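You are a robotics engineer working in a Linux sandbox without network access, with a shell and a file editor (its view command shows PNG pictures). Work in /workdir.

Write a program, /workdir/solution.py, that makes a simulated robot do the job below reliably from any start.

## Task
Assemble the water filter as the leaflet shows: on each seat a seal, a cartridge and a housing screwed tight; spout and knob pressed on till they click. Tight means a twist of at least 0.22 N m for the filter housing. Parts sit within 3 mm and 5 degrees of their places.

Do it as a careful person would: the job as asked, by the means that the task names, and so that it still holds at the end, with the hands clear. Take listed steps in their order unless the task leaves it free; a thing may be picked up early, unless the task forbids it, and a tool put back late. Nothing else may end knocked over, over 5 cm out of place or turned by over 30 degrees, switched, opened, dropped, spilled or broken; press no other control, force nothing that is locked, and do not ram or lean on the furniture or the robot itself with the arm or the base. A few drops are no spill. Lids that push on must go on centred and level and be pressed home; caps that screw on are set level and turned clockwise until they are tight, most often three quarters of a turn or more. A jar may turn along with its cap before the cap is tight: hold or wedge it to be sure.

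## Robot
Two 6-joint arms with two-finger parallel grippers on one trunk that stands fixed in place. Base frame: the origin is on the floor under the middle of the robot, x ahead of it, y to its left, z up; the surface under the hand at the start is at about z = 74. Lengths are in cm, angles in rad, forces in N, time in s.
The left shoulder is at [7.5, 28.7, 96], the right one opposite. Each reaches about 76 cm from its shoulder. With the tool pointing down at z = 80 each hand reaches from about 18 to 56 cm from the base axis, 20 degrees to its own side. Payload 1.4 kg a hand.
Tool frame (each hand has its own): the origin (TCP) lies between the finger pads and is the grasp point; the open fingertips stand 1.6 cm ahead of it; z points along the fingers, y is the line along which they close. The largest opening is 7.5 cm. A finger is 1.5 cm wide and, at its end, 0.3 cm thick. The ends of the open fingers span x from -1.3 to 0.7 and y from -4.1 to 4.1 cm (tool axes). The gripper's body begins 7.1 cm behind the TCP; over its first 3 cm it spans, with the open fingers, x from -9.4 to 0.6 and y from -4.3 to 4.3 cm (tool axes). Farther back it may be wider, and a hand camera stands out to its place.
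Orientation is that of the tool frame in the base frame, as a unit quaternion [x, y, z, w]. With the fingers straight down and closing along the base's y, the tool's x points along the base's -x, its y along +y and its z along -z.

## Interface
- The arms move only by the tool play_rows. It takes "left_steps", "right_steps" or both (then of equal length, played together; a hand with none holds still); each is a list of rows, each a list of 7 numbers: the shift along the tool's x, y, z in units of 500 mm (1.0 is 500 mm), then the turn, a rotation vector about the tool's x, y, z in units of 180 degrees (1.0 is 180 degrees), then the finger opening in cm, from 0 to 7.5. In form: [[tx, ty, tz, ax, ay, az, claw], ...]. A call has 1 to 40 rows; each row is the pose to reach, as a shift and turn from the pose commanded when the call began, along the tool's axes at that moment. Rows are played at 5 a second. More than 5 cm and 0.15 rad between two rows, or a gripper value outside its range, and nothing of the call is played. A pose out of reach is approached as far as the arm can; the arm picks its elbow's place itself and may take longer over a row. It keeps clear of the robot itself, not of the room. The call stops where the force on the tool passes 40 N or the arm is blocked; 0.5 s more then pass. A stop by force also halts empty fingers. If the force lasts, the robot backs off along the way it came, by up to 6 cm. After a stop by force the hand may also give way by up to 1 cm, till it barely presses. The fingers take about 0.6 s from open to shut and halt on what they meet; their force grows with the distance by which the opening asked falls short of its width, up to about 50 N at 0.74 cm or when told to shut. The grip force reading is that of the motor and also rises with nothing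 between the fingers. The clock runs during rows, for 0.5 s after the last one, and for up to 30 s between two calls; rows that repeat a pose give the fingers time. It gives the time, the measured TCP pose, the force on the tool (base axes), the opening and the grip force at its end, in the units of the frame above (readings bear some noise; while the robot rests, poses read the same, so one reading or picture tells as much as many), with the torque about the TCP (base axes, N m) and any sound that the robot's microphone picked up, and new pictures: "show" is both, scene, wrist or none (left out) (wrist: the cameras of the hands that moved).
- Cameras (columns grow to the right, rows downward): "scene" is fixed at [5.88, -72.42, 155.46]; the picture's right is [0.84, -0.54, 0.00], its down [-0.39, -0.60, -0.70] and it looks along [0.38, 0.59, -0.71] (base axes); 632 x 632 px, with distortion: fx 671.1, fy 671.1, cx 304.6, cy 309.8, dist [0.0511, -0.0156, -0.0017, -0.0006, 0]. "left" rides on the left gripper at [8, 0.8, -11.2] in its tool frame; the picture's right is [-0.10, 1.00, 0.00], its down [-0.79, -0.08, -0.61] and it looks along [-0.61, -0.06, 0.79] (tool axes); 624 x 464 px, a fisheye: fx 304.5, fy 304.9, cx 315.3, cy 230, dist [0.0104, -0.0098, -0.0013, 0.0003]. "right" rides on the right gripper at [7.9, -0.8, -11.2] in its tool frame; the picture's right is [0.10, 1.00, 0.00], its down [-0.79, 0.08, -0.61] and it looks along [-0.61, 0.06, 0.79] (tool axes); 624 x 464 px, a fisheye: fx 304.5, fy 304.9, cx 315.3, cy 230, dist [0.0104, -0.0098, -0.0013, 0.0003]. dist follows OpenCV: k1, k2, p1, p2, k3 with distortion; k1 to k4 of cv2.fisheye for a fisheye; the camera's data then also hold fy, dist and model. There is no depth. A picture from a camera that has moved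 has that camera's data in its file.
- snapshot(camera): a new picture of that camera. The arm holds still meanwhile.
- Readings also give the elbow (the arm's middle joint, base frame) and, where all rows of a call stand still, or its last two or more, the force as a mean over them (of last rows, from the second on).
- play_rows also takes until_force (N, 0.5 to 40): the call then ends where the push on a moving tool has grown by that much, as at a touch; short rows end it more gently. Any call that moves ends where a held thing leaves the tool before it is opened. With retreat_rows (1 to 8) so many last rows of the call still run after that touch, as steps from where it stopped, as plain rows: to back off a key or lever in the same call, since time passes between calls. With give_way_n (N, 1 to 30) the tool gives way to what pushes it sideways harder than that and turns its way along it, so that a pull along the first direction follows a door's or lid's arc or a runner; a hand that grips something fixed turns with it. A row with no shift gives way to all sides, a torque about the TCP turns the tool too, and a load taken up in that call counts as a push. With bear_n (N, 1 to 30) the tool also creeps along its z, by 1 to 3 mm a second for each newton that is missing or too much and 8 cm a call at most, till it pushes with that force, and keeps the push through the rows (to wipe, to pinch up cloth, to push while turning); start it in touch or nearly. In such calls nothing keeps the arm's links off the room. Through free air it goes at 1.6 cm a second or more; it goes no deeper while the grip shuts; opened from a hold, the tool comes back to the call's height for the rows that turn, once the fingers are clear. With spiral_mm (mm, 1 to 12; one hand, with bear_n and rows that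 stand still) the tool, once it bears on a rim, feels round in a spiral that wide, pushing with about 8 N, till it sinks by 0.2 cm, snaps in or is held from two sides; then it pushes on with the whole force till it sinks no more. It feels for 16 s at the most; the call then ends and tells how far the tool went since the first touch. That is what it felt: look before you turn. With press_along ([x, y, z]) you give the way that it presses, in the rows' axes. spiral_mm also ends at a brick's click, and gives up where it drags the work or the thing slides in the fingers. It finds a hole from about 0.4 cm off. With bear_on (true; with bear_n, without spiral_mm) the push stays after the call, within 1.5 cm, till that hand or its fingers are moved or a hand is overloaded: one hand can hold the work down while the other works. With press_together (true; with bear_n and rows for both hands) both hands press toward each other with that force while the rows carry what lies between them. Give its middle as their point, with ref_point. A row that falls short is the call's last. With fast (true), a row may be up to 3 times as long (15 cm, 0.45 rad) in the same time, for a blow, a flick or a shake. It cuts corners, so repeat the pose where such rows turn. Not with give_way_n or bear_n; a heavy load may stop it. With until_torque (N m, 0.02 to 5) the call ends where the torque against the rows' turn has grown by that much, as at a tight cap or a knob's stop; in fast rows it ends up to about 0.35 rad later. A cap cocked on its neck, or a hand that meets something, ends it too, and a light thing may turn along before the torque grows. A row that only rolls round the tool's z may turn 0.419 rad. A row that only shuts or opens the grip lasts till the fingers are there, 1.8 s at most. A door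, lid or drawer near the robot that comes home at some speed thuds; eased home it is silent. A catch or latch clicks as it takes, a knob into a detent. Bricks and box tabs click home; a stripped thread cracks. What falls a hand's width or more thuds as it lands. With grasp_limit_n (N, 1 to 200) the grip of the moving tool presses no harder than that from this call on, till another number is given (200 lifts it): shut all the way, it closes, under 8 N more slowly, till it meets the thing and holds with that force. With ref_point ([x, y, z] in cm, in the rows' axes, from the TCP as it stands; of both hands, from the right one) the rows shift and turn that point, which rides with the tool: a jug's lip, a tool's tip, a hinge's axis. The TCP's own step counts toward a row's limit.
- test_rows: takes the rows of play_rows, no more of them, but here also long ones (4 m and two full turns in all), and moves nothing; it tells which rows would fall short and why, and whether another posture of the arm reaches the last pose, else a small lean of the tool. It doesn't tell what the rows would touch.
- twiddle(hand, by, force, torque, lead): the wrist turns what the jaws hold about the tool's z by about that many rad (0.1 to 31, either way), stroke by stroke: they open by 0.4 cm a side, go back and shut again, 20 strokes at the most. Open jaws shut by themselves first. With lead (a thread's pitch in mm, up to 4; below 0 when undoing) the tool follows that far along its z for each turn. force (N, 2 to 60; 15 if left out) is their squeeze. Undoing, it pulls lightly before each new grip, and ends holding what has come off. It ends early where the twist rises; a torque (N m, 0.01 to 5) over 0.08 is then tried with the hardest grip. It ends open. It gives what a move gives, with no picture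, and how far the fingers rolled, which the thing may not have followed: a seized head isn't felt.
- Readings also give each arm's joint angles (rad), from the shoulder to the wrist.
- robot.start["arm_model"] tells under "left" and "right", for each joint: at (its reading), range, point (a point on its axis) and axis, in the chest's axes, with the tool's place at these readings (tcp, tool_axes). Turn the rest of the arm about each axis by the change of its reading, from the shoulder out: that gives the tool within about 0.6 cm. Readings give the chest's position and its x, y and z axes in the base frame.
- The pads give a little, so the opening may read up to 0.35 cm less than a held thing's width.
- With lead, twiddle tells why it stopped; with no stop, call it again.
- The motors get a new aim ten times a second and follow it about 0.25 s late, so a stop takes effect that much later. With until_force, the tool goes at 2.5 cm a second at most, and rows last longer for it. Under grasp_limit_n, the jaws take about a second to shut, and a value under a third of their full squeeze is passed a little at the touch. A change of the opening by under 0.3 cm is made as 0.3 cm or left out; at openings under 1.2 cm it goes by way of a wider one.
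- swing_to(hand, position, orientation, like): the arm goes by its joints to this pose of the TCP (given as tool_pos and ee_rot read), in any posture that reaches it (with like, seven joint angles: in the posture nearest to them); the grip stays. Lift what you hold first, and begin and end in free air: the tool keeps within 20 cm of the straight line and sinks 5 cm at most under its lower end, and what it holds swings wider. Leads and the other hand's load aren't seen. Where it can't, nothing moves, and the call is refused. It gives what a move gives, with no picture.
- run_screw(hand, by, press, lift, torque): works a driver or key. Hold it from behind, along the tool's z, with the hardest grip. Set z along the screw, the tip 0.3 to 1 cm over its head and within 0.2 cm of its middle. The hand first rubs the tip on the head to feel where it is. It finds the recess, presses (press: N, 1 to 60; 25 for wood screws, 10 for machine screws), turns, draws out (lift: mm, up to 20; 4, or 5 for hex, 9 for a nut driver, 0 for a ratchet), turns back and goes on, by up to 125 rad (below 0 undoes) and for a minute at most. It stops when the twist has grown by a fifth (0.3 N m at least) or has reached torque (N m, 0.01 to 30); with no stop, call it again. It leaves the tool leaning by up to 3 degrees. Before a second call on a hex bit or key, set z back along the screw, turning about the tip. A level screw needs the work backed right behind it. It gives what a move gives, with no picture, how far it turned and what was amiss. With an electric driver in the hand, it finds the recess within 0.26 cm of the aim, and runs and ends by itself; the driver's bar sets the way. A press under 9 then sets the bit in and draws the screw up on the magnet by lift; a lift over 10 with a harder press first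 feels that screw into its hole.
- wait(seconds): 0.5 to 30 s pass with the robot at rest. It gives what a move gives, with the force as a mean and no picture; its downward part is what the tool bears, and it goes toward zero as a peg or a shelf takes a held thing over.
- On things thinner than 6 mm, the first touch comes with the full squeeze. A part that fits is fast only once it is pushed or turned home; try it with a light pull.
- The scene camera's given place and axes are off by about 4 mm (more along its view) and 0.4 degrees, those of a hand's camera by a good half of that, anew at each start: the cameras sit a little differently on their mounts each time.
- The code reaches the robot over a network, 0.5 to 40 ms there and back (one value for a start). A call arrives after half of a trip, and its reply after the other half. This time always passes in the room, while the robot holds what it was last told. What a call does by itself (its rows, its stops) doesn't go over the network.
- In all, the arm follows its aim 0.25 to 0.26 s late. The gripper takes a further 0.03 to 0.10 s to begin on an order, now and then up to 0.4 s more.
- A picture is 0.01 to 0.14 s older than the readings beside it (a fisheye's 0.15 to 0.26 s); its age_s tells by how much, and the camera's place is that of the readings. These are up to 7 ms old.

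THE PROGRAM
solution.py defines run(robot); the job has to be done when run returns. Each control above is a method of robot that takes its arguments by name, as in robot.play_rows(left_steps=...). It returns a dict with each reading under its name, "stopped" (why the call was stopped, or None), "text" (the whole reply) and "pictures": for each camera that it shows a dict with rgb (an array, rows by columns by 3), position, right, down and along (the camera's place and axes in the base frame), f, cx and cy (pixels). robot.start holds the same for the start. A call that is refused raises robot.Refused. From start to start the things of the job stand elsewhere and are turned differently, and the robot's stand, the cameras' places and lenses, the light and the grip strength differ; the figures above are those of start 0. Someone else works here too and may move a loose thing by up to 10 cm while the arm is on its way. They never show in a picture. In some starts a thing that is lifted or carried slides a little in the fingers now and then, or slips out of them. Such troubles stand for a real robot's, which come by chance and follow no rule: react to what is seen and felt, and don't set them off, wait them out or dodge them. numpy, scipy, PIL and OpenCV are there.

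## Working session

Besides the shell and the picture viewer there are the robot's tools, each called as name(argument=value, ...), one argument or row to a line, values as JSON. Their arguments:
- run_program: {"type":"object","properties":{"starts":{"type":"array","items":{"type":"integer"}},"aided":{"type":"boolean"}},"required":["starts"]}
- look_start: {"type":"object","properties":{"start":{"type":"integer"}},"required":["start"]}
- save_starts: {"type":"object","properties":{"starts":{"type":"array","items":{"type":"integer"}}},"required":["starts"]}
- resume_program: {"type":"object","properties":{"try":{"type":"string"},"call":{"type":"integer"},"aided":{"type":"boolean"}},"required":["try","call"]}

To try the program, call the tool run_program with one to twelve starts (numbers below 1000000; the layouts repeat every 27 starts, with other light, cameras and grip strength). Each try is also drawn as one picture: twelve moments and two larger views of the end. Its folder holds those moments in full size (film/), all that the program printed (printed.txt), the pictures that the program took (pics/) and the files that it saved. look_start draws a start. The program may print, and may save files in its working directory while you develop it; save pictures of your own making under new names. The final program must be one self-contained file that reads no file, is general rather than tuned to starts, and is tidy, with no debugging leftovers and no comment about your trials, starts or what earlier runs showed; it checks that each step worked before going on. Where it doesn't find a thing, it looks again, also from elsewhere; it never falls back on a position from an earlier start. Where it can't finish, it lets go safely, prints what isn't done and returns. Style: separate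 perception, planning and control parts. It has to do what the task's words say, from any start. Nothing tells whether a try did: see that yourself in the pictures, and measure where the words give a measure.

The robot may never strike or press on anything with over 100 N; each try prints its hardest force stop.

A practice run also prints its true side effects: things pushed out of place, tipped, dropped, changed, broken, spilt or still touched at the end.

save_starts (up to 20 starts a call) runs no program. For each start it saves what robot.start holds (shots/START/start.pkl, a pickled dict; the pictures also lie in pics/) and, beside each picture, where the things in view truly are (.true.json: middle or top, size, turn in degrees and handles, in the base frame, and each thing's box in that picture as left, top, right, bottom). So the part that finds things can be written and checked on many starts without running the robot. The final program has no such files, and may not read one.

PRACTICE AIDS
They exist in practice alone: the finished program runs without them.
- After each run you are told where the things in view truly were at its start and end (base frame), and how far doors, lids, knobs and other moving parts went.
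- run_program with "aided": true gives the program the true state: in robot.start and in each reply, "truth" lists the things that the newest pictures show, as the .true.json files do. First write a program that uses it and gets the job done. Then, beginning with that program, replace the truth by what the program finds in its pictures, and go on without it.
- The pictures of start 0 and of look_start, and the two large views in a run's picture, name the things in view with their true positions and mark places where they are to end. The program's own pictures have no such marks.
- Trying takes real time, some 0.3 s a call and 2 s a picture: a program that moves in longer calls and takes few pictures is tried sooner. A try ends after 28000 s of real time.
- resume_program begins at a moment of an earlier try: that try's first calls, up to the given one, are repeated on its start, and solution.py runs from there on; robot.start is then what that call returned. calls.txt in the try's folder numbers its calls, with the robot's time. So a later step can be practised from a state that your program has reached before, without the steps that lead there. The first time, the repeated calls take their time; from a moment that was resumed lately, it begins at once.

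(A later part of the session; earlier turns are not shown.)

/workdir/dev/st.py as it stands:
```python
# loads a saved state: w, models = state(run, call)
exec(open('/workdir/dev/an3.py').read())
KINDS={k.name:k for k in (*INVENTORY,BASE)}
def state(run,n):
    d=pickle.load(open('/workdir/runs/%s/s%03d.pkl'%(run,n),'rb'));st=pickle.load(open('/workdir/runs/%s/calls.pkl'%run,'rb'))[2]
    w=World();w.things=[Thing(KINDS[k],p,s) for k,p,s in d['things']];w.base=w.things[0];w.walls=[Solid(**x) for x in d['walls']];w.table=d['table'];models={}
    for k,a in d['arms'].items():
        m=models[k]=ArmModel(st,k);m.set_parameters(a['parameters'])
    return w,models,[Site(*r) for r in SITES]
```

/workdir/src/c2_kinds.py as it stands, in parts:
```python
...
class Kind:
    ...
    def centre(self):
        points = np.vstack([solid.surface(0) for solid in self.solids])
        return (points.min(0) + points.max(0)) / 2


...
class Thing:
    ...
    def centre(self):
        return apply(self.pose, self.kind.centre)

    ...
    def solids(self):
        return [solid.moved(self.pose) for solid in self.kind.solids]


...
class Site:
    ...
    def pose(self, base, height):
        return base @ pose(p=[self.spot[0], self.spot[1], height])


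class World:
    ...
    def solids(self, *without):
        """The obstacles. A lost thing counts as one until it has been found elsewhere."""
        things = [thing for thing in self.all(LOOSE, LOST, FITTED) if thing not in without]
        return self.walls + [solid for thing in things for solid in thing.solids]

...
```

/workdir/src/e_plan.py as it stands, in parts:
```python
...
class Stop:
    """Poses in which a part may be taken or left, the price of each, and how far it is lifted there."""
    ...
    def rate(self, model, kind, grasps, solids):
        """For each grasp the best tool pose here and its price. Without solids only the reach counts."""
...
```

View /workdir/v/a.png

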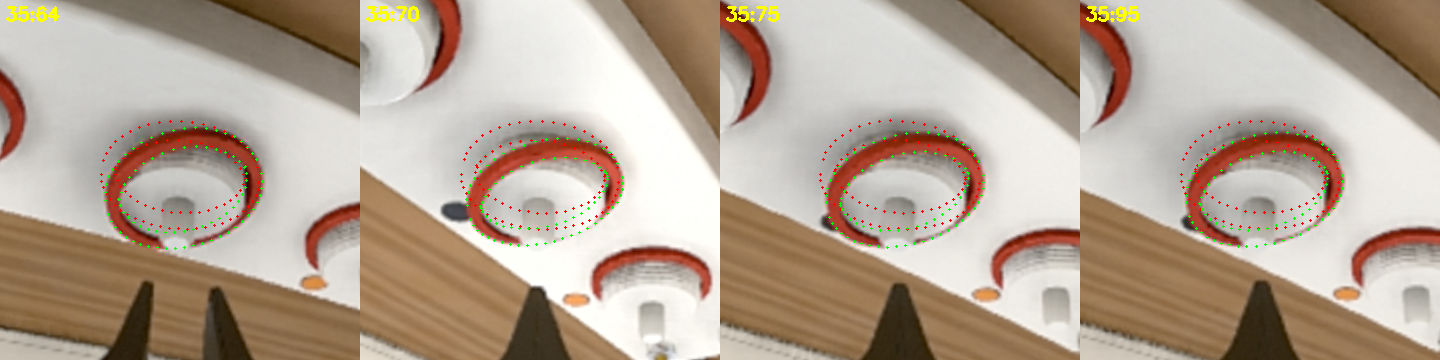

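```bash
cd /workdir && grep -c plan_touch runs/030*/out.txt | tr '\n' ' '; echo; grep -h "fit_seated" runs/030_start41/out.txt | head -12 | cut -c1-130; ls runs/030_start34/s*.pkl | head -3; sed -n 15,137p src/b_arm.py; cat > dev/t19.py <<'E'
exec(open('/workdir/dev/st.py').read())
w,models,sites=state('030_start34',12)
print([ (s.frame[:3,3],s.half) for s in w.walls[5:]], w.base.pose[:3,3])
for t in w.things:
    if t.centre[0]>68 and t.kind.grasps:
        print(t.kind.name,t.centre)
        for name,sol in (('reach',None),('table',w.walls[:5]),('wall',w.walls),('nowall',w.walls[:5]+w.solids(t)[6:]),('all',w.solids(t))):
            for side,m in models.items():
                tools,p=Stop(t.pose[None],slack=0.2).rate(m,t.kind,t.kind.far,sol)
                ok=np.isfinite(p)
                if ok.any(): print('  ',name,side,ok.sum(),p.min(),np.unique(np.degrees(np.arccos(-tools[ok,2,2])).round()))
E
python3 dev/t19.py
```

```text
runs/030_start27/out.txt:0 runs/030_start28/out.txt:3 runs/030_start29/out.txt:0 runs/030_start30/out.txt:1 runs/030_start32/out.txt:4 runs/030_start34/out.txt:0 runs/030_start35/out.txt:8 runs/030_start37/out.txt:1 runs/030_start41/out.txt:9 runs/030_start43/out.txt:2 runs/030_start50/out.txt:0 runs/030_start53/out.txt:0 
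 26 fit_seated [-0.03 -0.11 3.72] tilt [-7. -14.] yaw 136 1.00/0.99 1.00/0.98 1.00/0.98 | T [6. -0.18 3.94] tilt 17 yaw 57 
 32 fit_seated [0.15 -0.23 3.54] tilt [-7. -13.] yaw 135 1.00/0.85 1.00/0.85 1.00/0.85 | T [6. -0.18 3.84] tilt 16 yaw 58 
 37 fit_seated [0.1 0.05 3.] tilt [-1. 1.] yaw 135 0.81/0.80 0.73/0.80 0.74/0.80 | T [6.1 0.12 3.04] tilt 0 yaw 58 
 56 fit_seated [-0.15 -0.28 3.52] tilt [-10. -2.] yaw 90 0.99/1.00 0.99/1.00 0.99/1.00 | T [-2.99 -0.33 4.04] tilt 19 yaw -22 
 62 fit_seated [-0.28 -0.09 3.49] tilt [-6. -10.] yaw 90 1.00/0.99 1.00/0.99 1.00/1.00 | T [-2.99 -0.33 3.94] tilt 18 yaw -20 
 67 fit_seated [-0.32 -0.03 3.63] tilt [-11. -12.] yaw 91 0.95/0.91 0.95/0.92 0.95/0.92 | T [-2.9 -0.23 3.94] tilt 18 yaw -20 
 72 fit_seated [-0.2 -0.04 3.52] tilt [-5. -9.] yaw 90 0.99/0.99 1.00/1.00 0.98/0.99 | T [-2.9 -0.23 3.94] tilt 17 yaw -20 
 77 fit_seated [0. -0.37 3.32] tilt [-9. -9.] yaw 91 0.88/0.89 0.86/0.89 0.91/0.86 | T [-2.9 -0.23 3.94] tilt 17 yaw -20 
 82 fit_seated [0.08 -0.23 3.31] tilt [-6. -9.] yaw 90 0.95/0.83 0.96/0.82 0.96/0.82 | T [-2.8 -0.13 3.84] tilt 15 yaw -18 
 87 fit_seated [0.12 -0.09 3.5] tilt [-7. -11.] yaw 91 0.99/0.85 0.99/0.85 0.99/0.85 | T [-2.8 -0.13 3.84] tilt 15 yaw -18 
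 92 fit_seated [0.1 -0.05 2.96] tilt [0. -1.] yaw 90 0.99/0.81 1.00/0.80 0.96/0.81 | T [-2.6 0.07 3.04] tilt 0 yaw -18 
105 fit_seated [0.13 -0.03 3.] tilt [-1. 0.] yaw 90 0.86/0.81 0.86/0.81 0.86/0.81 | T [-11.4 -0.08 3.04] tilt 0 yaw 2 
runs/030_start34/s012.pkl
runs/030_start34/s024.pkl
runs/030_start34/s025.pkl
class Chain:
    """Closed-form kinematics. At zero the upper arm is upright, the forearm level, the tool down."""

    def __init__(self, origin, stretch=np.zeros(4)):
        self.origin = np.asarray(origin, float)
        self.shoulder, self.upper, self.fore, self.wrist = np.array([2, 26.4, 24.5, 7.4]) + stretch

    def frames(self, q):
        """The frames of the six links and of the tool."""
        q = np.asarray(q, float)
        links = (0 * X, self.shoulder * X, self.upper * Z, self.fore * X + 6 * Z, -self.wrist * Z, 0 * X)
        R, p, frames = np.eye(3), self.origin, []
        for j, link in enumerate(links):
            p = p + R @ link
            R = R @ axis_rot(JOINT_AXES[j], q[..., j])
            frames.append(pose(R, p))
        return frames + [pose(R @ DOWN, p + R @ WRIST_TO_TCP)]

    def tool(self, q):
        return self.frames(q)[-1]

    def joints(self, T):
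        """Joint angles for tool poses, and the reach (cm) that is left over."""
        R = T[..., :3, :3] @ DOWN
        w = T[..., :3, 3] - R @ WRIST_TO_TCP - self.origin
        pan = np.arctan2(w[..., 1], w[..., 0])
        R = rz(-pan) @ R
        pitch = np.arctan2(R[..., 0, 2], R[..., 2, 2])
        yaw = np.arcsin(np.clip(-R[..., 1, 2], -1, 1))
        roll = np.arctan2(R[..., 1, 0], R[..., 1, 1])
        x = np.hypot(w[..., 0], w[..., 1]) - self.shoulder + self.wrist * np.sin(pitch)
        z = w[..., 2] + self.wrist * np.cos(pitch)
        a, b, d = self.upper, np.hypot(self.fore, 6), np.hypot(x, z)
        bend = np.arccos(np.clip((d * d - a * a - b * b) / (2 * a * b), -1, 1))
        shoulder = np.arctan2(x, z) - np.arctan2(b * np.sin(bend), a + b * np.cos(bend))
        elbow = bend - np.arctan2(self.fore, 6)
        return np.stack([pan, shoulder, elbow, pitch - shoulder - elbow, yaw, roll], -1), a + b - d

    def jacobian(self, q, point):
        """Speed (m) of a point on the tool and turn of the tool, for each joint."""
        frames = self.frames(q)
        axes = np.array([frames[j][:3, JOINT_AXES[j]] for j in range(6)])
        levers = np.array([point - frames[j][:3, 3] for j in range(6)]) / 100
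        return np.c_[np.cross(axes, levers), axes].T


class ArmModel:
    """An arm as its motors read it and as it truly is; the difference is calibrated from pictures."""

    # joint offsets, sag of shoulder and wrist, place of the arm, link lengths, camera mount
    PRIOR = np.r_[np.zeros(6), 0.5 * DEG, 0.5 * DEG, np.zeros(13)]
    SPREAD = np.r_[np.array([2, 1.5, 1.5, 3, 3, 3, 0.4, 0.3]) * DEG, 0.3, 0.3, 0.3,
                   [0.12] * 4, [0.2 * DEG] * 3, [0.05] * 3]

    def __init__(self, start, side):
        used = [0, 1, 3, 4, 5, 6]
        self.side, self.used = side, used
        self.sign = np.array([-1.0, 1, 1, 1, 1, 1] if side == "left" else [1.0, 1, 1, 1, -1, -1])
        self.zero = np.array([0, 0, 1, 1, 1, 0]) * np.pi / 2
        limits = (np.array(start["arm_model"][side]["range"])[used] - self.zero[:, None]) * self.sign[:, None]
        self.low, self.high = limits.min(1), limits.max(1)
        self.nominal = Chain(np.array(start["arm_model"][side]["point"][0]) * [1, 1, 0] + start["chest position"])
        self.mount = inv(self.read_pose(start)) @ camera_pose(start["pictures"][side])
        self.sightings = []       # motor angles, the filter base's pose in the camera's frame, its weight
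        self.set_parameters(self.PRIOR)

    def set_parameters(self, x):
        self.parameters = x
        self.true = Chain(self.nominal.origin + x[8:11], x[11:15])

    def error(self, q):
        """How far the true joint angles lie from the motors' readings."""
        x = self.parameters
        e = np.broadcast_to(x[:6], q.shape).copy()
        e[..., 1] += x[6] * np.sin(q[..., 1])
        e[..., 3] -= x[7] * np.sin(q[..., 1] + q[..., 2] + q[..., 3])
        return e

    def read_joints(self, reading):
        return (np.array(reading[self.side + "_joint angles"])[self.used] - self.zero) * self.sign

    def read_pose(self, reading):
        """The tool's pose as the motors have it."""
        return pose(self.nominal.tool(self.read_joints(reading))[:3, :3], reading[self.side + "_tool_pos"])

    def motor_state(self, reading):
        """Motor angles, refined by the tool's position, which is read more finely than they are."""
        q = self.read_joints(reading)
        T = self.nominal.tool(q)
        J = self.nominal.jacobian(q, T[:3, 3])[:3]
        miss = (np.array(reading[self.side + "_tool_pos"]) - T[:3, 3]) / 100
        return q + J.T @ np.linalg.solve(J @ J.T + 0.02 * np.eye(3), miss)

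    def frames(self, q):
        return self.true.frames(q + self.error(q))

    def tool(self, q):
        return self.frames(q)[-1]

    def solve(self, T):
        """Motor angles that truly bring the tool to T, and their margin to the arm's limits (rad)."""
        q, spare = self.true.joints(T)
        q = q - self.error(q)
        margin = np.minimum(q - self.low, self.high - q).min(-1)
        return q, np.minimum(margin, spare / 6)

    def camera(self, q):
        x = self.parameters
        return self.tool(q) @ self.mount @ pose(rot(x[15:18]), x[18:21])

    def misses(self, base):
        """How far each sighting puts the filter base from where it is, measured by that sighting's noise."""
        if not self.sightings:
            return np.zeros((0, 6))
        q, seen, weight = map(np.array, zip(*self.sightings))
        seen = self.camera(q) @ seen
        e = np.c_[rotvec(seen[:, :3, :3] @ base[:3, :3].T), seen[:, :3, 3] - base[:3, 3]]
        return (weight @ e[..., None])[..., 0]


def camera_pose(picture):
    u, _, v = np.linalg.svd(np.c_[picture["right"], picture["down"], picture["along"]])
    return pose(u @ v, picture["position"])
[(array([91.94, 11.75, 87.9 ]), array([ 6.  , 22.75, 16.  ]))] [56.75 12.14 74.5 ]
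white cartridge [101.01 -34.4   76.15]
knob [73.61 18.43 74.72]
   reach left 54 2.2786469065160812e-08 [50. 55. 60. 65. 70. 75. 80. 85. 90.]
   table left 12 0.30825184852472576 [50. 55.]
   wall left 12 0.30825184852472576 [50. 55.]
```

```bash
cd /workdir && wc -l src/* && cat build.sh && cat src/h_control*
```

```text
   141 src/a_geometry.py
   137 src/b_arm.py
   200 src/c1_parts.py
   307 src/c2_kinds.py
   208 src/d1_vision.py
   298 src/d2_find.py
    82 src/d3_follow.py
   244 src/e_plan.py
   182 src/f_paths.py
   251 src/h_control.py
   274 src/i_skills.py
   150 src/j_task.py
  2474 total
# sh build.sh [dev [RUN CALL [PARTS]]]: concatenates the sources; "dev" appends the recorder
cat src/*.py > solution.py
if [ "$1" = dev ]; then cat dev/wrap.py >> solution.py; fi
if [ -n "$2" ]; then echo "RESUME = ('$2', $3)" >> solution.py; fi
if [ -n "$4" ]; then echo "PARTS = $4" >> solution.py; fi
python3 -c "compile(open('solution.py').read(),'solution.py','exec')"; wc solution.py


# ======================================================================================
# Control: the motions of one arm
# ======================================================================================

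class Arm:
    """Moves an arm by its joint angles. Poses are true ones, as far as the arm's model knows them."""

    SHAKE = 2.2 * DEAD_BAND * [1, 1, -1, 1, 1, 1]

    def __init__(self, robot, side):
        self.robot, self.side, self.reading = robot, side, robot.start
        self.model = ArmModel(robot.start, side)
        self.aim, self.opening = self.joints, WIDEST
        self.load, self.grip = None, None       # the thing in the hand, and its pose in the tool's frame
        self.held_width, self.open_width = None, None
        self.clicks = 0

    @property
    def joints(self):
        return self.model.motor_state(self.reading)

    @property
    def tool(self):
        return self.model.tool(self.joints)

    @property
    def command(self):
        return self.model.tool(self.aim)

    @property
    def holds(self):
        return abs(self.reading[self.side + "_opening"] - self.held_width) < 0.3

    @property
    def twist(self):
        """The torque about the upright with which the work resists a clockwise turn (N m)."""
        return self.reading[self.side + "_ft_torque"][2]

    @property
    def load_balls(self):
        if self.load is None:
            return NO_LOAD
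        return np.c_[apply(self.grip, self.load.kind.balls[:, :3]), self.load.kind.balls[:, 3]]

    @property
    def grasp(self):
        return grasps([(inv(self.grip), self.held_width, self.open_width, 0.0)])

    def play(self, path, opening=None, may_stop=False, show="none", **options):
        """Plays a list of postures and tells why that ended early, if it may and did."""
        self.opening = self.opening if opening is None else float(opening)
        for first in range(0, len(path), 40):
            part = np.array(path[first:first + 40])
            moves = inv(self.model.nominal.tool(self.aim)) @ self.model.nominal.tool(part)
            rows = np.c_[moves[:, :3, 3] / 50, rotvec(moves[:, :3, :3]) / np.pi, np.full(len(part), self.opening)]
            try:
                self.reading = self.robot.play_rows(**{self.side + "_steps": rows.tolist()}, **options,
                                                    show=show if first + 40 >= len(path) else "none")
            except self.robot.Refused as refusal:
                raise Mishap(f"a move was refused: {refusal}") from None
            self.clicks += any(sound in str(self.reading.get("heard")) for sound in ("snap", "click"))
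            stop = self.reading["stopped"] or ("out of reach" if "out of reach" in self.reading["text"] else None)
            self.aim = self.joints if stop else part[-1]
            if stop and not may_stop:
                raise Mishap(f"the {self.side} arm stopped: {stop}")
            if stop:
                return stop
        return None

    def line(self, *tools, step=2.0):
        """The postures that lead straight from pose to pose."""
        poses = []
        for a, b in itertools.pairwise((self.command,) + tools):
            distance, angle = gap(a, b)
            poses += list(between(a, b, int(max(distance / step, angle / 0.1)) + 1))
        path, margin = self.model.solve(np.array(poses))
        if margin.min() < min(self.model.solve(self.command)[1], 0) - 0.02:
            raise Mishap(f"a pose is beyond the {self.side} arm's reach")
        return list(path)

    def shaken(self, path):
        """A path followed by a fading shake, which frees the joints from their friction."""
        end = path[-1] if path else self.aim
        return path + [end + self.SHAKE * (1 - i / 6) * (-1) ** i for i in range(6)] + [end, end]

    def settle(self, path, **options):
        """Comes to rest in free air, exactly at the end of a path."""
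        self.play(self.shaken(path), **options)
        self.aim = self.joints

    def reach(self, *tools, step=1.2, **options):
        """Goes straight through poses and makes sure that nothing kept the hand from the last."""
        self.play(self.shaken(self.line(*tools, step=step)), **options)
        if gap(self.tool, tools[-1])[0] > 0.9:
            raise Mishap(f"something is in the way of the {self.side} hand")
        self.aim = self.joints

    def slide(self, *tools, step=0.4):
        """Goes through poses in light touch with something; a tremble keeps the joints from sticking."""
        path = self.line(*tools, step=step)
        self.play([q + 0.6 * self.SHAKE * (-1) ** i for i, q in enumerate(path)] + path[-1:] * 2)

    def shut(self, width, squeeze):
        """Grips something of a known width."""
        self.held_width, self.open_width = width, self.opening
        self.play([self.aim] * 2, 0, grasp_limit_n=squeeze)
        if not self.holds:
            raise Mishap(f"the {self.side} hand missed its grip")

    def release(self):
        """Takes the strain off what is gripped and opens the fingers."""
        if abs(self.joints - self.aim).max() > 1.5 * DEG:
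            self.play(paced(self.model, [self.aim, self.joints]), may_stop=True)
        self.play([self.aim] * 2, self.open_width, may_stop=True)
        self.load = None

    def withdraw(self, tool):
        """Goes straight to a pose to get clear, as far as the arm's reach allows."""
        path, margin = self.model.solve(between(self.command, tool, int(gap(self.command, tool)[0] / 1.5) + 2))
        path = list(path[:max(np.cumprod(margin > -0.02).sum(), 1)])
        self.play(path + path[-1:], may_stop=True)

    def press(self, force, point):
        """Builds up a force on a point and takes it back at once."""
        q, model = self.joints, self.model
        lever = model.nominal.tool(q)[:3, 3] + point - model.tool(q)[:3, 3]
        push = model.nominal.jacobian(q, lever)[:3].T @ force / STIFFNESS
        ramp = paced(model, [self.aim, q + push], 1.8, 0.06)
        if len(ramp) > 19:
            ramp = paced(model, [self.aim, q + push], 3.5, 0.12)
        self.play(ramp + ramp[::-1] + [q], may_stop=True)


# ======================================================================================
# Control: travelling and looking
# ======================================================================================

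class Rig:
    """The two arms and the cameras. One arm works at a time, while the other waits at its side."""

    def __init__(self, robot):
        self.robot, self.world = robot, World()
        self.arms = {side: Arm(robot, side) for side in SIDES}
        self.models = {side: arm.model for side, arm in self.arms.items()}
        self.eyes = Eyes(robot.start, self.models)

    @property
    def busy(self):
        """The arm that moved last."""
        return max(self.arms.values(), key=lambda arm: arm.reading["time"])

    def mate(self, arm):
        return next(other for other in self.arms.values() if other is not arm)

    def obstacles(self, arm):
        mate = self.mate(arm)
        return self.world.solids(arm.load) + arm_solids(mate.model, mate.joints)

    def route(self, arm, tool):
        goal, margin = arm.model.solve(tool)
        if margin < -0.02:
            raise Mishap(f"a pose is beyond the {arm.side} arm's reach")
        opening = arm.held_width if arm.load else arm.opening
        return paced(arm.model, plan_transit(arm.model, arm.aim, goal, opening, arm.load_balls, self.obstacles(arm)))

    def park(self, arm):
        if gap(arm.tool, parking(arm.side))[0] > 3:
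            arm.play(self.route(arm, parking(arm.side)))

    def travel(self, arm, tool, opening=None):
        """Takes a hand to a pose, sets its fingers there and gives its camera's view."""
        self.park(self.mate(arm))
        path = self.route(arm, tool)
        if opening is not None and opening != arm.opening:
            arm.play(path)
            path = []
        arm.settle(path, opening=opening, show="wrist")
        return self.look(arm)

    def look(self, arm):
        """The view in an arm's latest picture. A part in the hand is measured in it, and masked."""
        view = self.eyes.view(arm.side, arm.reading["pictures"][arm.side], arm.reading)
        if arm.load:
            if not arm.holds:
                raise Mishap(f"the {arm.load.kind.name} has slipped from the hand")
            arm.grip = fit_held(self.world, view, arm.load, arm.grip)
            arm.load.pose = view.tool @ arm.grip
            view.cover([solid.surface(0.15) for solid in arm.load.solids])
        return view

    def views(self, arm, target, subject=None, like=None, opening=None, distance=12.0):
        """Views of a point from up to three places, with the arm near the tool pose `like`."""
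        self.park(self.mate(arm))
        posture = arm.aim if like is None else arm.model.solve(like)[0]
        screens = [solid for thing in self.world.all(LOOSE, FITTED) if thing not in (subject, self.world.base)
                   for solid in thing.solids]
        eyes = []
        for _ in range(3):
            price, tool = plan_view(arm.model, target, distance, posture, self.obstacles(arm), screens,
                                    arm.load_balls, eyes)
            if not np.isfinite(price):
                raise Mishap(f"the {arm.side} hand finds no place to look from")
            view = self.travel(arm, tool, opening)
            eyes.append(view.eye)
            yield view

    def tour(self, shift=(0, 0, 0)):
        """Views of the whole table from both hands and, last, from the scene camera."""
        views = []
        for arm in self.arms.values():
            views += [self.travel(arm, tool, WIDEST) for tool in survey_poses(arm.model, shift)]
        self.park(self.busy)
        picture = self.robot.snapshot(camera="scene")["pictures"]["scene"]
        return views + [self.eyes.view("scene", picture, self.busy.reading)]

    def survey(self):
        """Finds the filter base, calibrates the arms on it and charts the table."""
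        start = self.robot.start
        views = [self.eyes.view(side, start["pictures"][side], start) for side in SIDES]
        for shift in SURVEY_SHIFTS:
            *more, scene = self.tour(shift)
            views += more
            if sight := first_sight(self.models, views, scene):
                break
        else:
            raise Mishap("the filter base was not found")
        self.world.place_base(calibrate(list(self.models.values()), *sight))
        aim_scene(scene, self.world.base.pose)
        for view in views:
            view.camera = self.models[view.side].camera(view.joints)
        chart = chart_of(self.world, views + [scene])
        complete(self.world, chart)
        map_table(self.world, chart)

    def search(self, kind):
        """Looks for things of a kind round where they were last, then over the whole table."""
        world, known = self.world, len(self.world.all(LOOSE, kind=kind))
        for thing in world.all(LOST, kind=kind):
            arm = self.arms[SIDES[int(thing.centre[1] < 0)]]
            for view in itertools.islice(self.views(arm, thing.centre, distance=20), 2):
                review(world, view)
                if len(world.all(LOOSE, kind=kind)) > known:
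                    return
        for shift in SURVEY_SHIFTS[::-1]:
            views = self.tour(shift)
            aim_scene(views[-1], world.base.pose, world.blockers(world.base))
            complete(world, chart_of(world, views))
            if len(world.all(LOOSE, kind=kind)) > known:
                return
```

```bash
cd /workdir && cat src/i_skills*
```

```text
# ======================================================================================
# Control: handling the parts
# ======================================================================================

SEATED = 0.55                       # a part that stands no higher than this over its rest is on its site
SEARCH_RADII = (0.55, 0.85, 1.15, 0.7)
SEARCH_PATH = np.vstack([0 * X, spokes(18), spokes(18)[:4], 0 * X])
TIGHT = 0.5                         # N m: over twice what is asked, and half of what drags the base along
PRESS_FORCES = (22, 28, 34)


def take_hold(arm, tool, width, squeeze):
    """Goes in from before a part and grips it; comes out again if that fails."""
    arm.open_width = arm.opening
    try:
        arm.reach(backed(tool, STANDOFF - 1), tool)
        arm.shut(width, squeeze)
    except Mishap:
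        let_go(arm)
        raise


def let_go(arm):
    arm.release()
    arm.withdraw(backed(arm.command))


def pick_up(rig, leg, view):
    """Takes a part that a view has just shown, after a last look from close by."""
    arm, thing, world = rig.arms[leg.side], leg.thing, rig.world
    grasp = inv(thing.pose) @ leg.take
    seen = follow(world, view, thing)
    thing.pose = thing.pose if seen is None else seen
    view = rig.travel(arm, backed(thing.pose @ grasp))
    near = follow(world, view, thing)
    if near is None and (seen is None or share_in_view(view, thing, world.blockers(thing)) > 0.4):
        thing.state = LOST
        raise Mishap(f"the {thing.kind.name} is not where it was")
    if near is not None:
        before, thing.pose = thing.centre, near
        if norm(thing.centre - before) > 1.5:
            raise Mishap(f"the {thing.kind.name} has moved")
    take_hold(arm, thing.pose @ grasp, leg.width, thing.kind.squeeze)
    arm.load, arm.grip, thing.state = thing, inv(grasp), HELD
    arm.settle(arm.line(shifted(arm.command, leg.lift * Z), step=1.2), show="wrist")
    rig.look(arm)


def set_down(rig, arm, leg):
    """Leaves the held part on the table."""
    thing, place = arm.load, leg.leave @ arm.grip
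    rig.travel(arm, shifted(leg.leave, LIFT * Z))
    tool = place @ inv(arm.grip)
    arm.play(arm.shaken(arm.line(shifted(tool, 1.5 * Z), shifted(tool, -0.35 * Z), step=0.7)))
    thing.pose, thing.state = place, LOOSE
    let_go(arm)


def base_nearby(rig, arm, base):
    """The filter base as the hand sees it from close by; an earlier sighting where too little of it shows."""
    view = rig.look(arm)
    seen = sight_base(rig.world, view, base)
    if seen is None and share_in_view(view, rig.world.base, rig.world.blockers(rig.world.base)) < 0.4:
        return base
    if seen is None or gap(seen, base)[0] > 1.2:
        raise Mishap("the filter base has moved")
    return seen


def steer(rig, arm, base, goal):
    """Brings the held part by sight to a goal that is given for a pose of the base; gives that pose."""
    for _ in range(3):
        arm.reach(goal(base), show="wrist")
        base = base_nearby(rig, arm, base)
        if norm((arm.tool @ arm.grip - goal(base) @ arm.grip)[:3, 3]) < 0.22:
            break
    return base


def hook_seal(rig, arm, leg, base):
    """Hooks the held seal's far side over its neck and draws it in, so that it can drop."""
    def goal(pull, height, base):
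        return hooking(leg.leave, arm.grip, leg.stop.site.pose(base, NECK_TOP), pull, height)

    rig.travel(arm, goal(-0.4, 2.4, base))
    base = steer(rig, arm, base_nearby(rig, arm, base), partial(goal, -0.4, 0.35))
    arm.play(arm.shaken(arm.line(goal(0.3, 0.03, base), step=0.2)))


def insert(rig, arm, leg, base):
    """Lowers the held part over its peg or neck till it rests; on a rim it feels round for the way."""
    site = leg.stop.site

    def goal(height, base):
        return aligned(leg.leave, arm.grip, site.pose(base, height))

    def offset():
        return (arm.tool @ arm.grip - site.pose(base, 0))[:3, 3] @ base[:3, :3]

    rig.travel(arm, goal(site.entry + 1.5, base))
    base, above = base_nearby(rig, arm, base), site.entry + 0.5
    if site.kind is HOUSING:
        arm.reach(goal(above, base), goal(site.entry - 1.5, base))
        above = site.rest + 1.1
    base = steer(rig, arm, base, partial(goal, above))
    arm.play(arm.shaken(arm.line(goal(site.rest - 0.3, base), step=0.4)))
    if offset()[2] < site.rest + SEATED and site.kind is not HOUSING:
        return
    for radius in SEARCH_RADII:
        arm.slide(*shifted(goal(offset()[2] - 0.6, base), radius * SEARCH_PATH))
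        there = shifted(goal(site.rest - 0.3, base), base[:3, :2] @ offset()[:2])
        arm.play(arm.shaken(arm.line(there, step=0.4)))
        if offset()[2] < site.rest + SEATED:
            return
    raise Mishap(f"the {site.kind.name} does not go on")


def put_on(rig, arm, leg, base):
    """Leaves the held part on its site."""
    site, thing = leg.stop.site, arm.load
    try:
        (hook_seal if site.kind is SEAL else insert)(rig, arm, leg, base)
    except Mishap:
        rise = site.entry + 2 - (inv(base) @ arm.tool @ arm.grip)[2, 3]
        if rise > 0 and arm.holds:
            arm.withdraw(shifted(arm.tool, rise * Z))
        raise
    turn = heading((inv(base) @ thing.pose)[:3, 0])
    thing.pose = site.pose(rig.world.base.pose, site.rest) @ pose(rz(turn))
    thing.state, site.thing = FITTED, thing
    let_go(arm)


def inspect(rig, arm, site, like=None, opening=None):
    """The pose of a site's part in the frame of the filter base, and that of the base as the hand sees it."""
    world, thing = rig.world, site.thing
    for view in rig.views(arm, thing.centre, thing, like, opening, distance=10):
        base = sight_base(world, view)
        if base is not None and (seated := fit_seated(world, view, site, base)) is not None:
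            return seated, base
    thing.state, known = LOST, list(world.things)
    rig.search(thing.kind)
    found = [other for other in world.all(LOOSE, kind=thing.kind) if other not in known]
    if any(norm((other.centre - thing.centre)[:2]) > 2 for other in found):
        site.thing = None
        raise Mishap(f"the {thing.kind.name} has left its site")
    world.things = [other for other in world.things if other is not thing and other not in found] + [thing]
    thing.state = FITTED
    raise Mishap(f"the {thing.kind.name} is not to be seen on its site")


def take_back(rig, site, seated):
    """Counts a site's part as loose again."""
    thing, site.thing = site.thing, None
    thing.pose, thing.state = rig.world.base.pose @ seated, LOOSE
    raise Mishap(f"the {thing.kind.name} sits badly")


def confirm_seated(rig, arm, site, like=None, opening=None):
    """Makes sure that a part is down on its site, and notes how it is turned there."""
    seated, base = inspect(rig, arm, site, like, opening)
    if seated[2, 3] > site.rest + SEATED + 0.15 * (site.kind is HOUSING):
        take_back(rig, site, seated)
    site.thing.pose = site.pose(rig.world.base.pose, seated[2, 3]) @ pose(rz(heading(seated[:3, 0])))
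    return base


def settle_seal(rig, arm, site):
    """Sees to it that a seal lies flat round its neck. If not, it is pushed in and drawn down by turns."""
    push = None
    for _ in range(8):
        seated, base = inspect(rig, arm, site)
        offset, tilt = (seated[:3, 3] - site.spot) * [1, 1, 0], seated[:3, 2] * [1, 1, 0]
        if seated[2, 3] < site.rest + 0.25 and norm(offset) < 0.35 and norm(tilt) < 5 * DEG:
            return
        push = norm(offset) > 0.5 if push is None else not push
        low_side = unit(base[:3, :3] @ (offset + 2 * tilt) * [1, 1, 0])
        side, stations = (low_side, PUSH_IN) if push else (-low_side, DRAW_DOWN)
        price, tools = plan_touch(arm.model, site.pose(base, DECK)[:3, 3], side, stations, rig.world.solids(site.thing))
        if np.isfinite(price):
            rig.travel(arm, tools[0], opening=0)
            arm.reach(tools[1])
            arm.slide(*tools[2:-1], step=0.2)
            arm.withdraw(tools[-1])
    take_back(rig, site, seated)


def best_stroke(rig, thing, angle):
    strokes = [plan_stroke(model, thing, angle, rig.world.solids(thing)) for model in rig.models.values()]
    if not any(strokes):
        raise Mishap(f"neither hand can get at the {thing.kind.name}")
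    return min(filter(None, strokes), key=lambda stroke: stroke.price)


def begin_stroke(rig, stroke, base, squeeze):
    """Grips a part on its site at the start of a stroke; gives the stroke's poses and the base's."""
    arm, tools = rig.arms[stroke.side], inv(rig.world.base.pose) @ stroke.tools
    rig.travel(arm, backed(base @ tools[0]))
    base = base_nearby(rig, arm, base)
    take_hold(arm, base @ tools[0], stroke.width, squeeze)
    return base @ tools, base


def turn_once(arm, path):
    """Turns the gripped housing through a stroke or till it is tight; gives the rest of the stroke."""
    stop = arm.play(path[1:] + path[-1:], may_stop=True, until_torque=0.3)
    if stop and "torque" not in stop:
        raise Mishap(f"the {arm.side} arm stopped: {stop}")
    rest = path[1 + np.argmin(norm(path - arm.joints)):] if stop else []
    while rest and arm.twist < TIGHT:
        arm.play([rest.pop(0)] * 2)
    return rest


def screw_tight(rig, arm, site):
    """Turns a housing clockwise, stroke by stroke, till it is down on its seal and tight."""
    thing = site.thing
    stroke = best_stroke(rig, thing, -2 * np.pi)
    arm, squeeze = rig.arms[stroke.side], 30
    base = confirm_seated(rig, arm, site, stroke.tools[0], stroke.opening)
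    tools, _ = begin_stroke(rig, stroke, base, squeeze)
    try:
        sunk = site.rest - (inv(rig.world.base.pose) @ thing.pose)[2, 3]
        if sunk > 0.3:      # it may have dropped past the start of its thread
            arm.slide(shifted(tools[0], (sunk + 0.6) * Z), shifted(tools[0], (sunk - 0.2) * Z), step=0.15)
            arm.release()
            arm.settle(arm.line(tools[0]))
            arm.shut(stroke.width, squeeze)
        path = list(arm.model.solve(tools)[0])
        for _ in range(int(9 * np.pi / stroke.angle) + 2):
            done = len(path) - len(turn_once(arm, path))
            if arm.twist >= TIGHT:
                break
            squeeze = min(squeeze + 4 * (arm.twist > 0.3), 42)
            arm.release()
            arm.settle(path[:done - 1][::-1])
            arm.shut(stroke.width, squeeze)
        else:
            raise Mishap("the housing does not get tight")
    finally:
        let_go(arm)
    thing.pose = site.pose(rig.world.base.pose, HOUSING_HOME)
    if inspect(rig, arm, site)[0][2, 3] > HOUSING_HOME + 0.35:
        raise Mishap("the housing binds before it is home")


def press_home(rig, arm, site):
    """Presses the knob or the spout on till it clicks; the spout is swung to its place before that."""
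    thing = site.thing
    for _ in range(8):
        stroke = best_stroke(rig, thing, swivel(rig.world, thing))
        arm = rig.arms[stroke.side]
        base = confirm_seated(rig, arm, site, stroke.tools[0], stroke.opening)
        angle = swivel(rig.world, thing)
        stroke = plan_stroke(arm.model, thing, angle, rig.world.solids(thing))
        if stroke is None:
            continue
        tools, base = begin_stroke(rig, stroke, base, 200)
        clicks = arm.clicks
        try:
            if angle:
                arm.play(arm.shaken(list(arm.model.solve(tools[1:])[0])))
                thing.pose = stroke.tools[-1] @ inv(stroke.tools[0]) @ thing.pose
            if abs(angle) < 12 * DEG and abs(swivel(rig.world, thing)) < 2 * DEG:
                for force in PRESS_FORCES:
                    arm.press(-force * base[:3, 2], site.pose(base, site.rest + 1)[:3, 3])
                    if arm.clicks > clicks:
                        return
                raise Mishap(f"the {thing.kind.name} does not click")
        finally:
            let_go(arm)
    raise Mishap(f"the {thing.kind.name} does not come round to its place")
```

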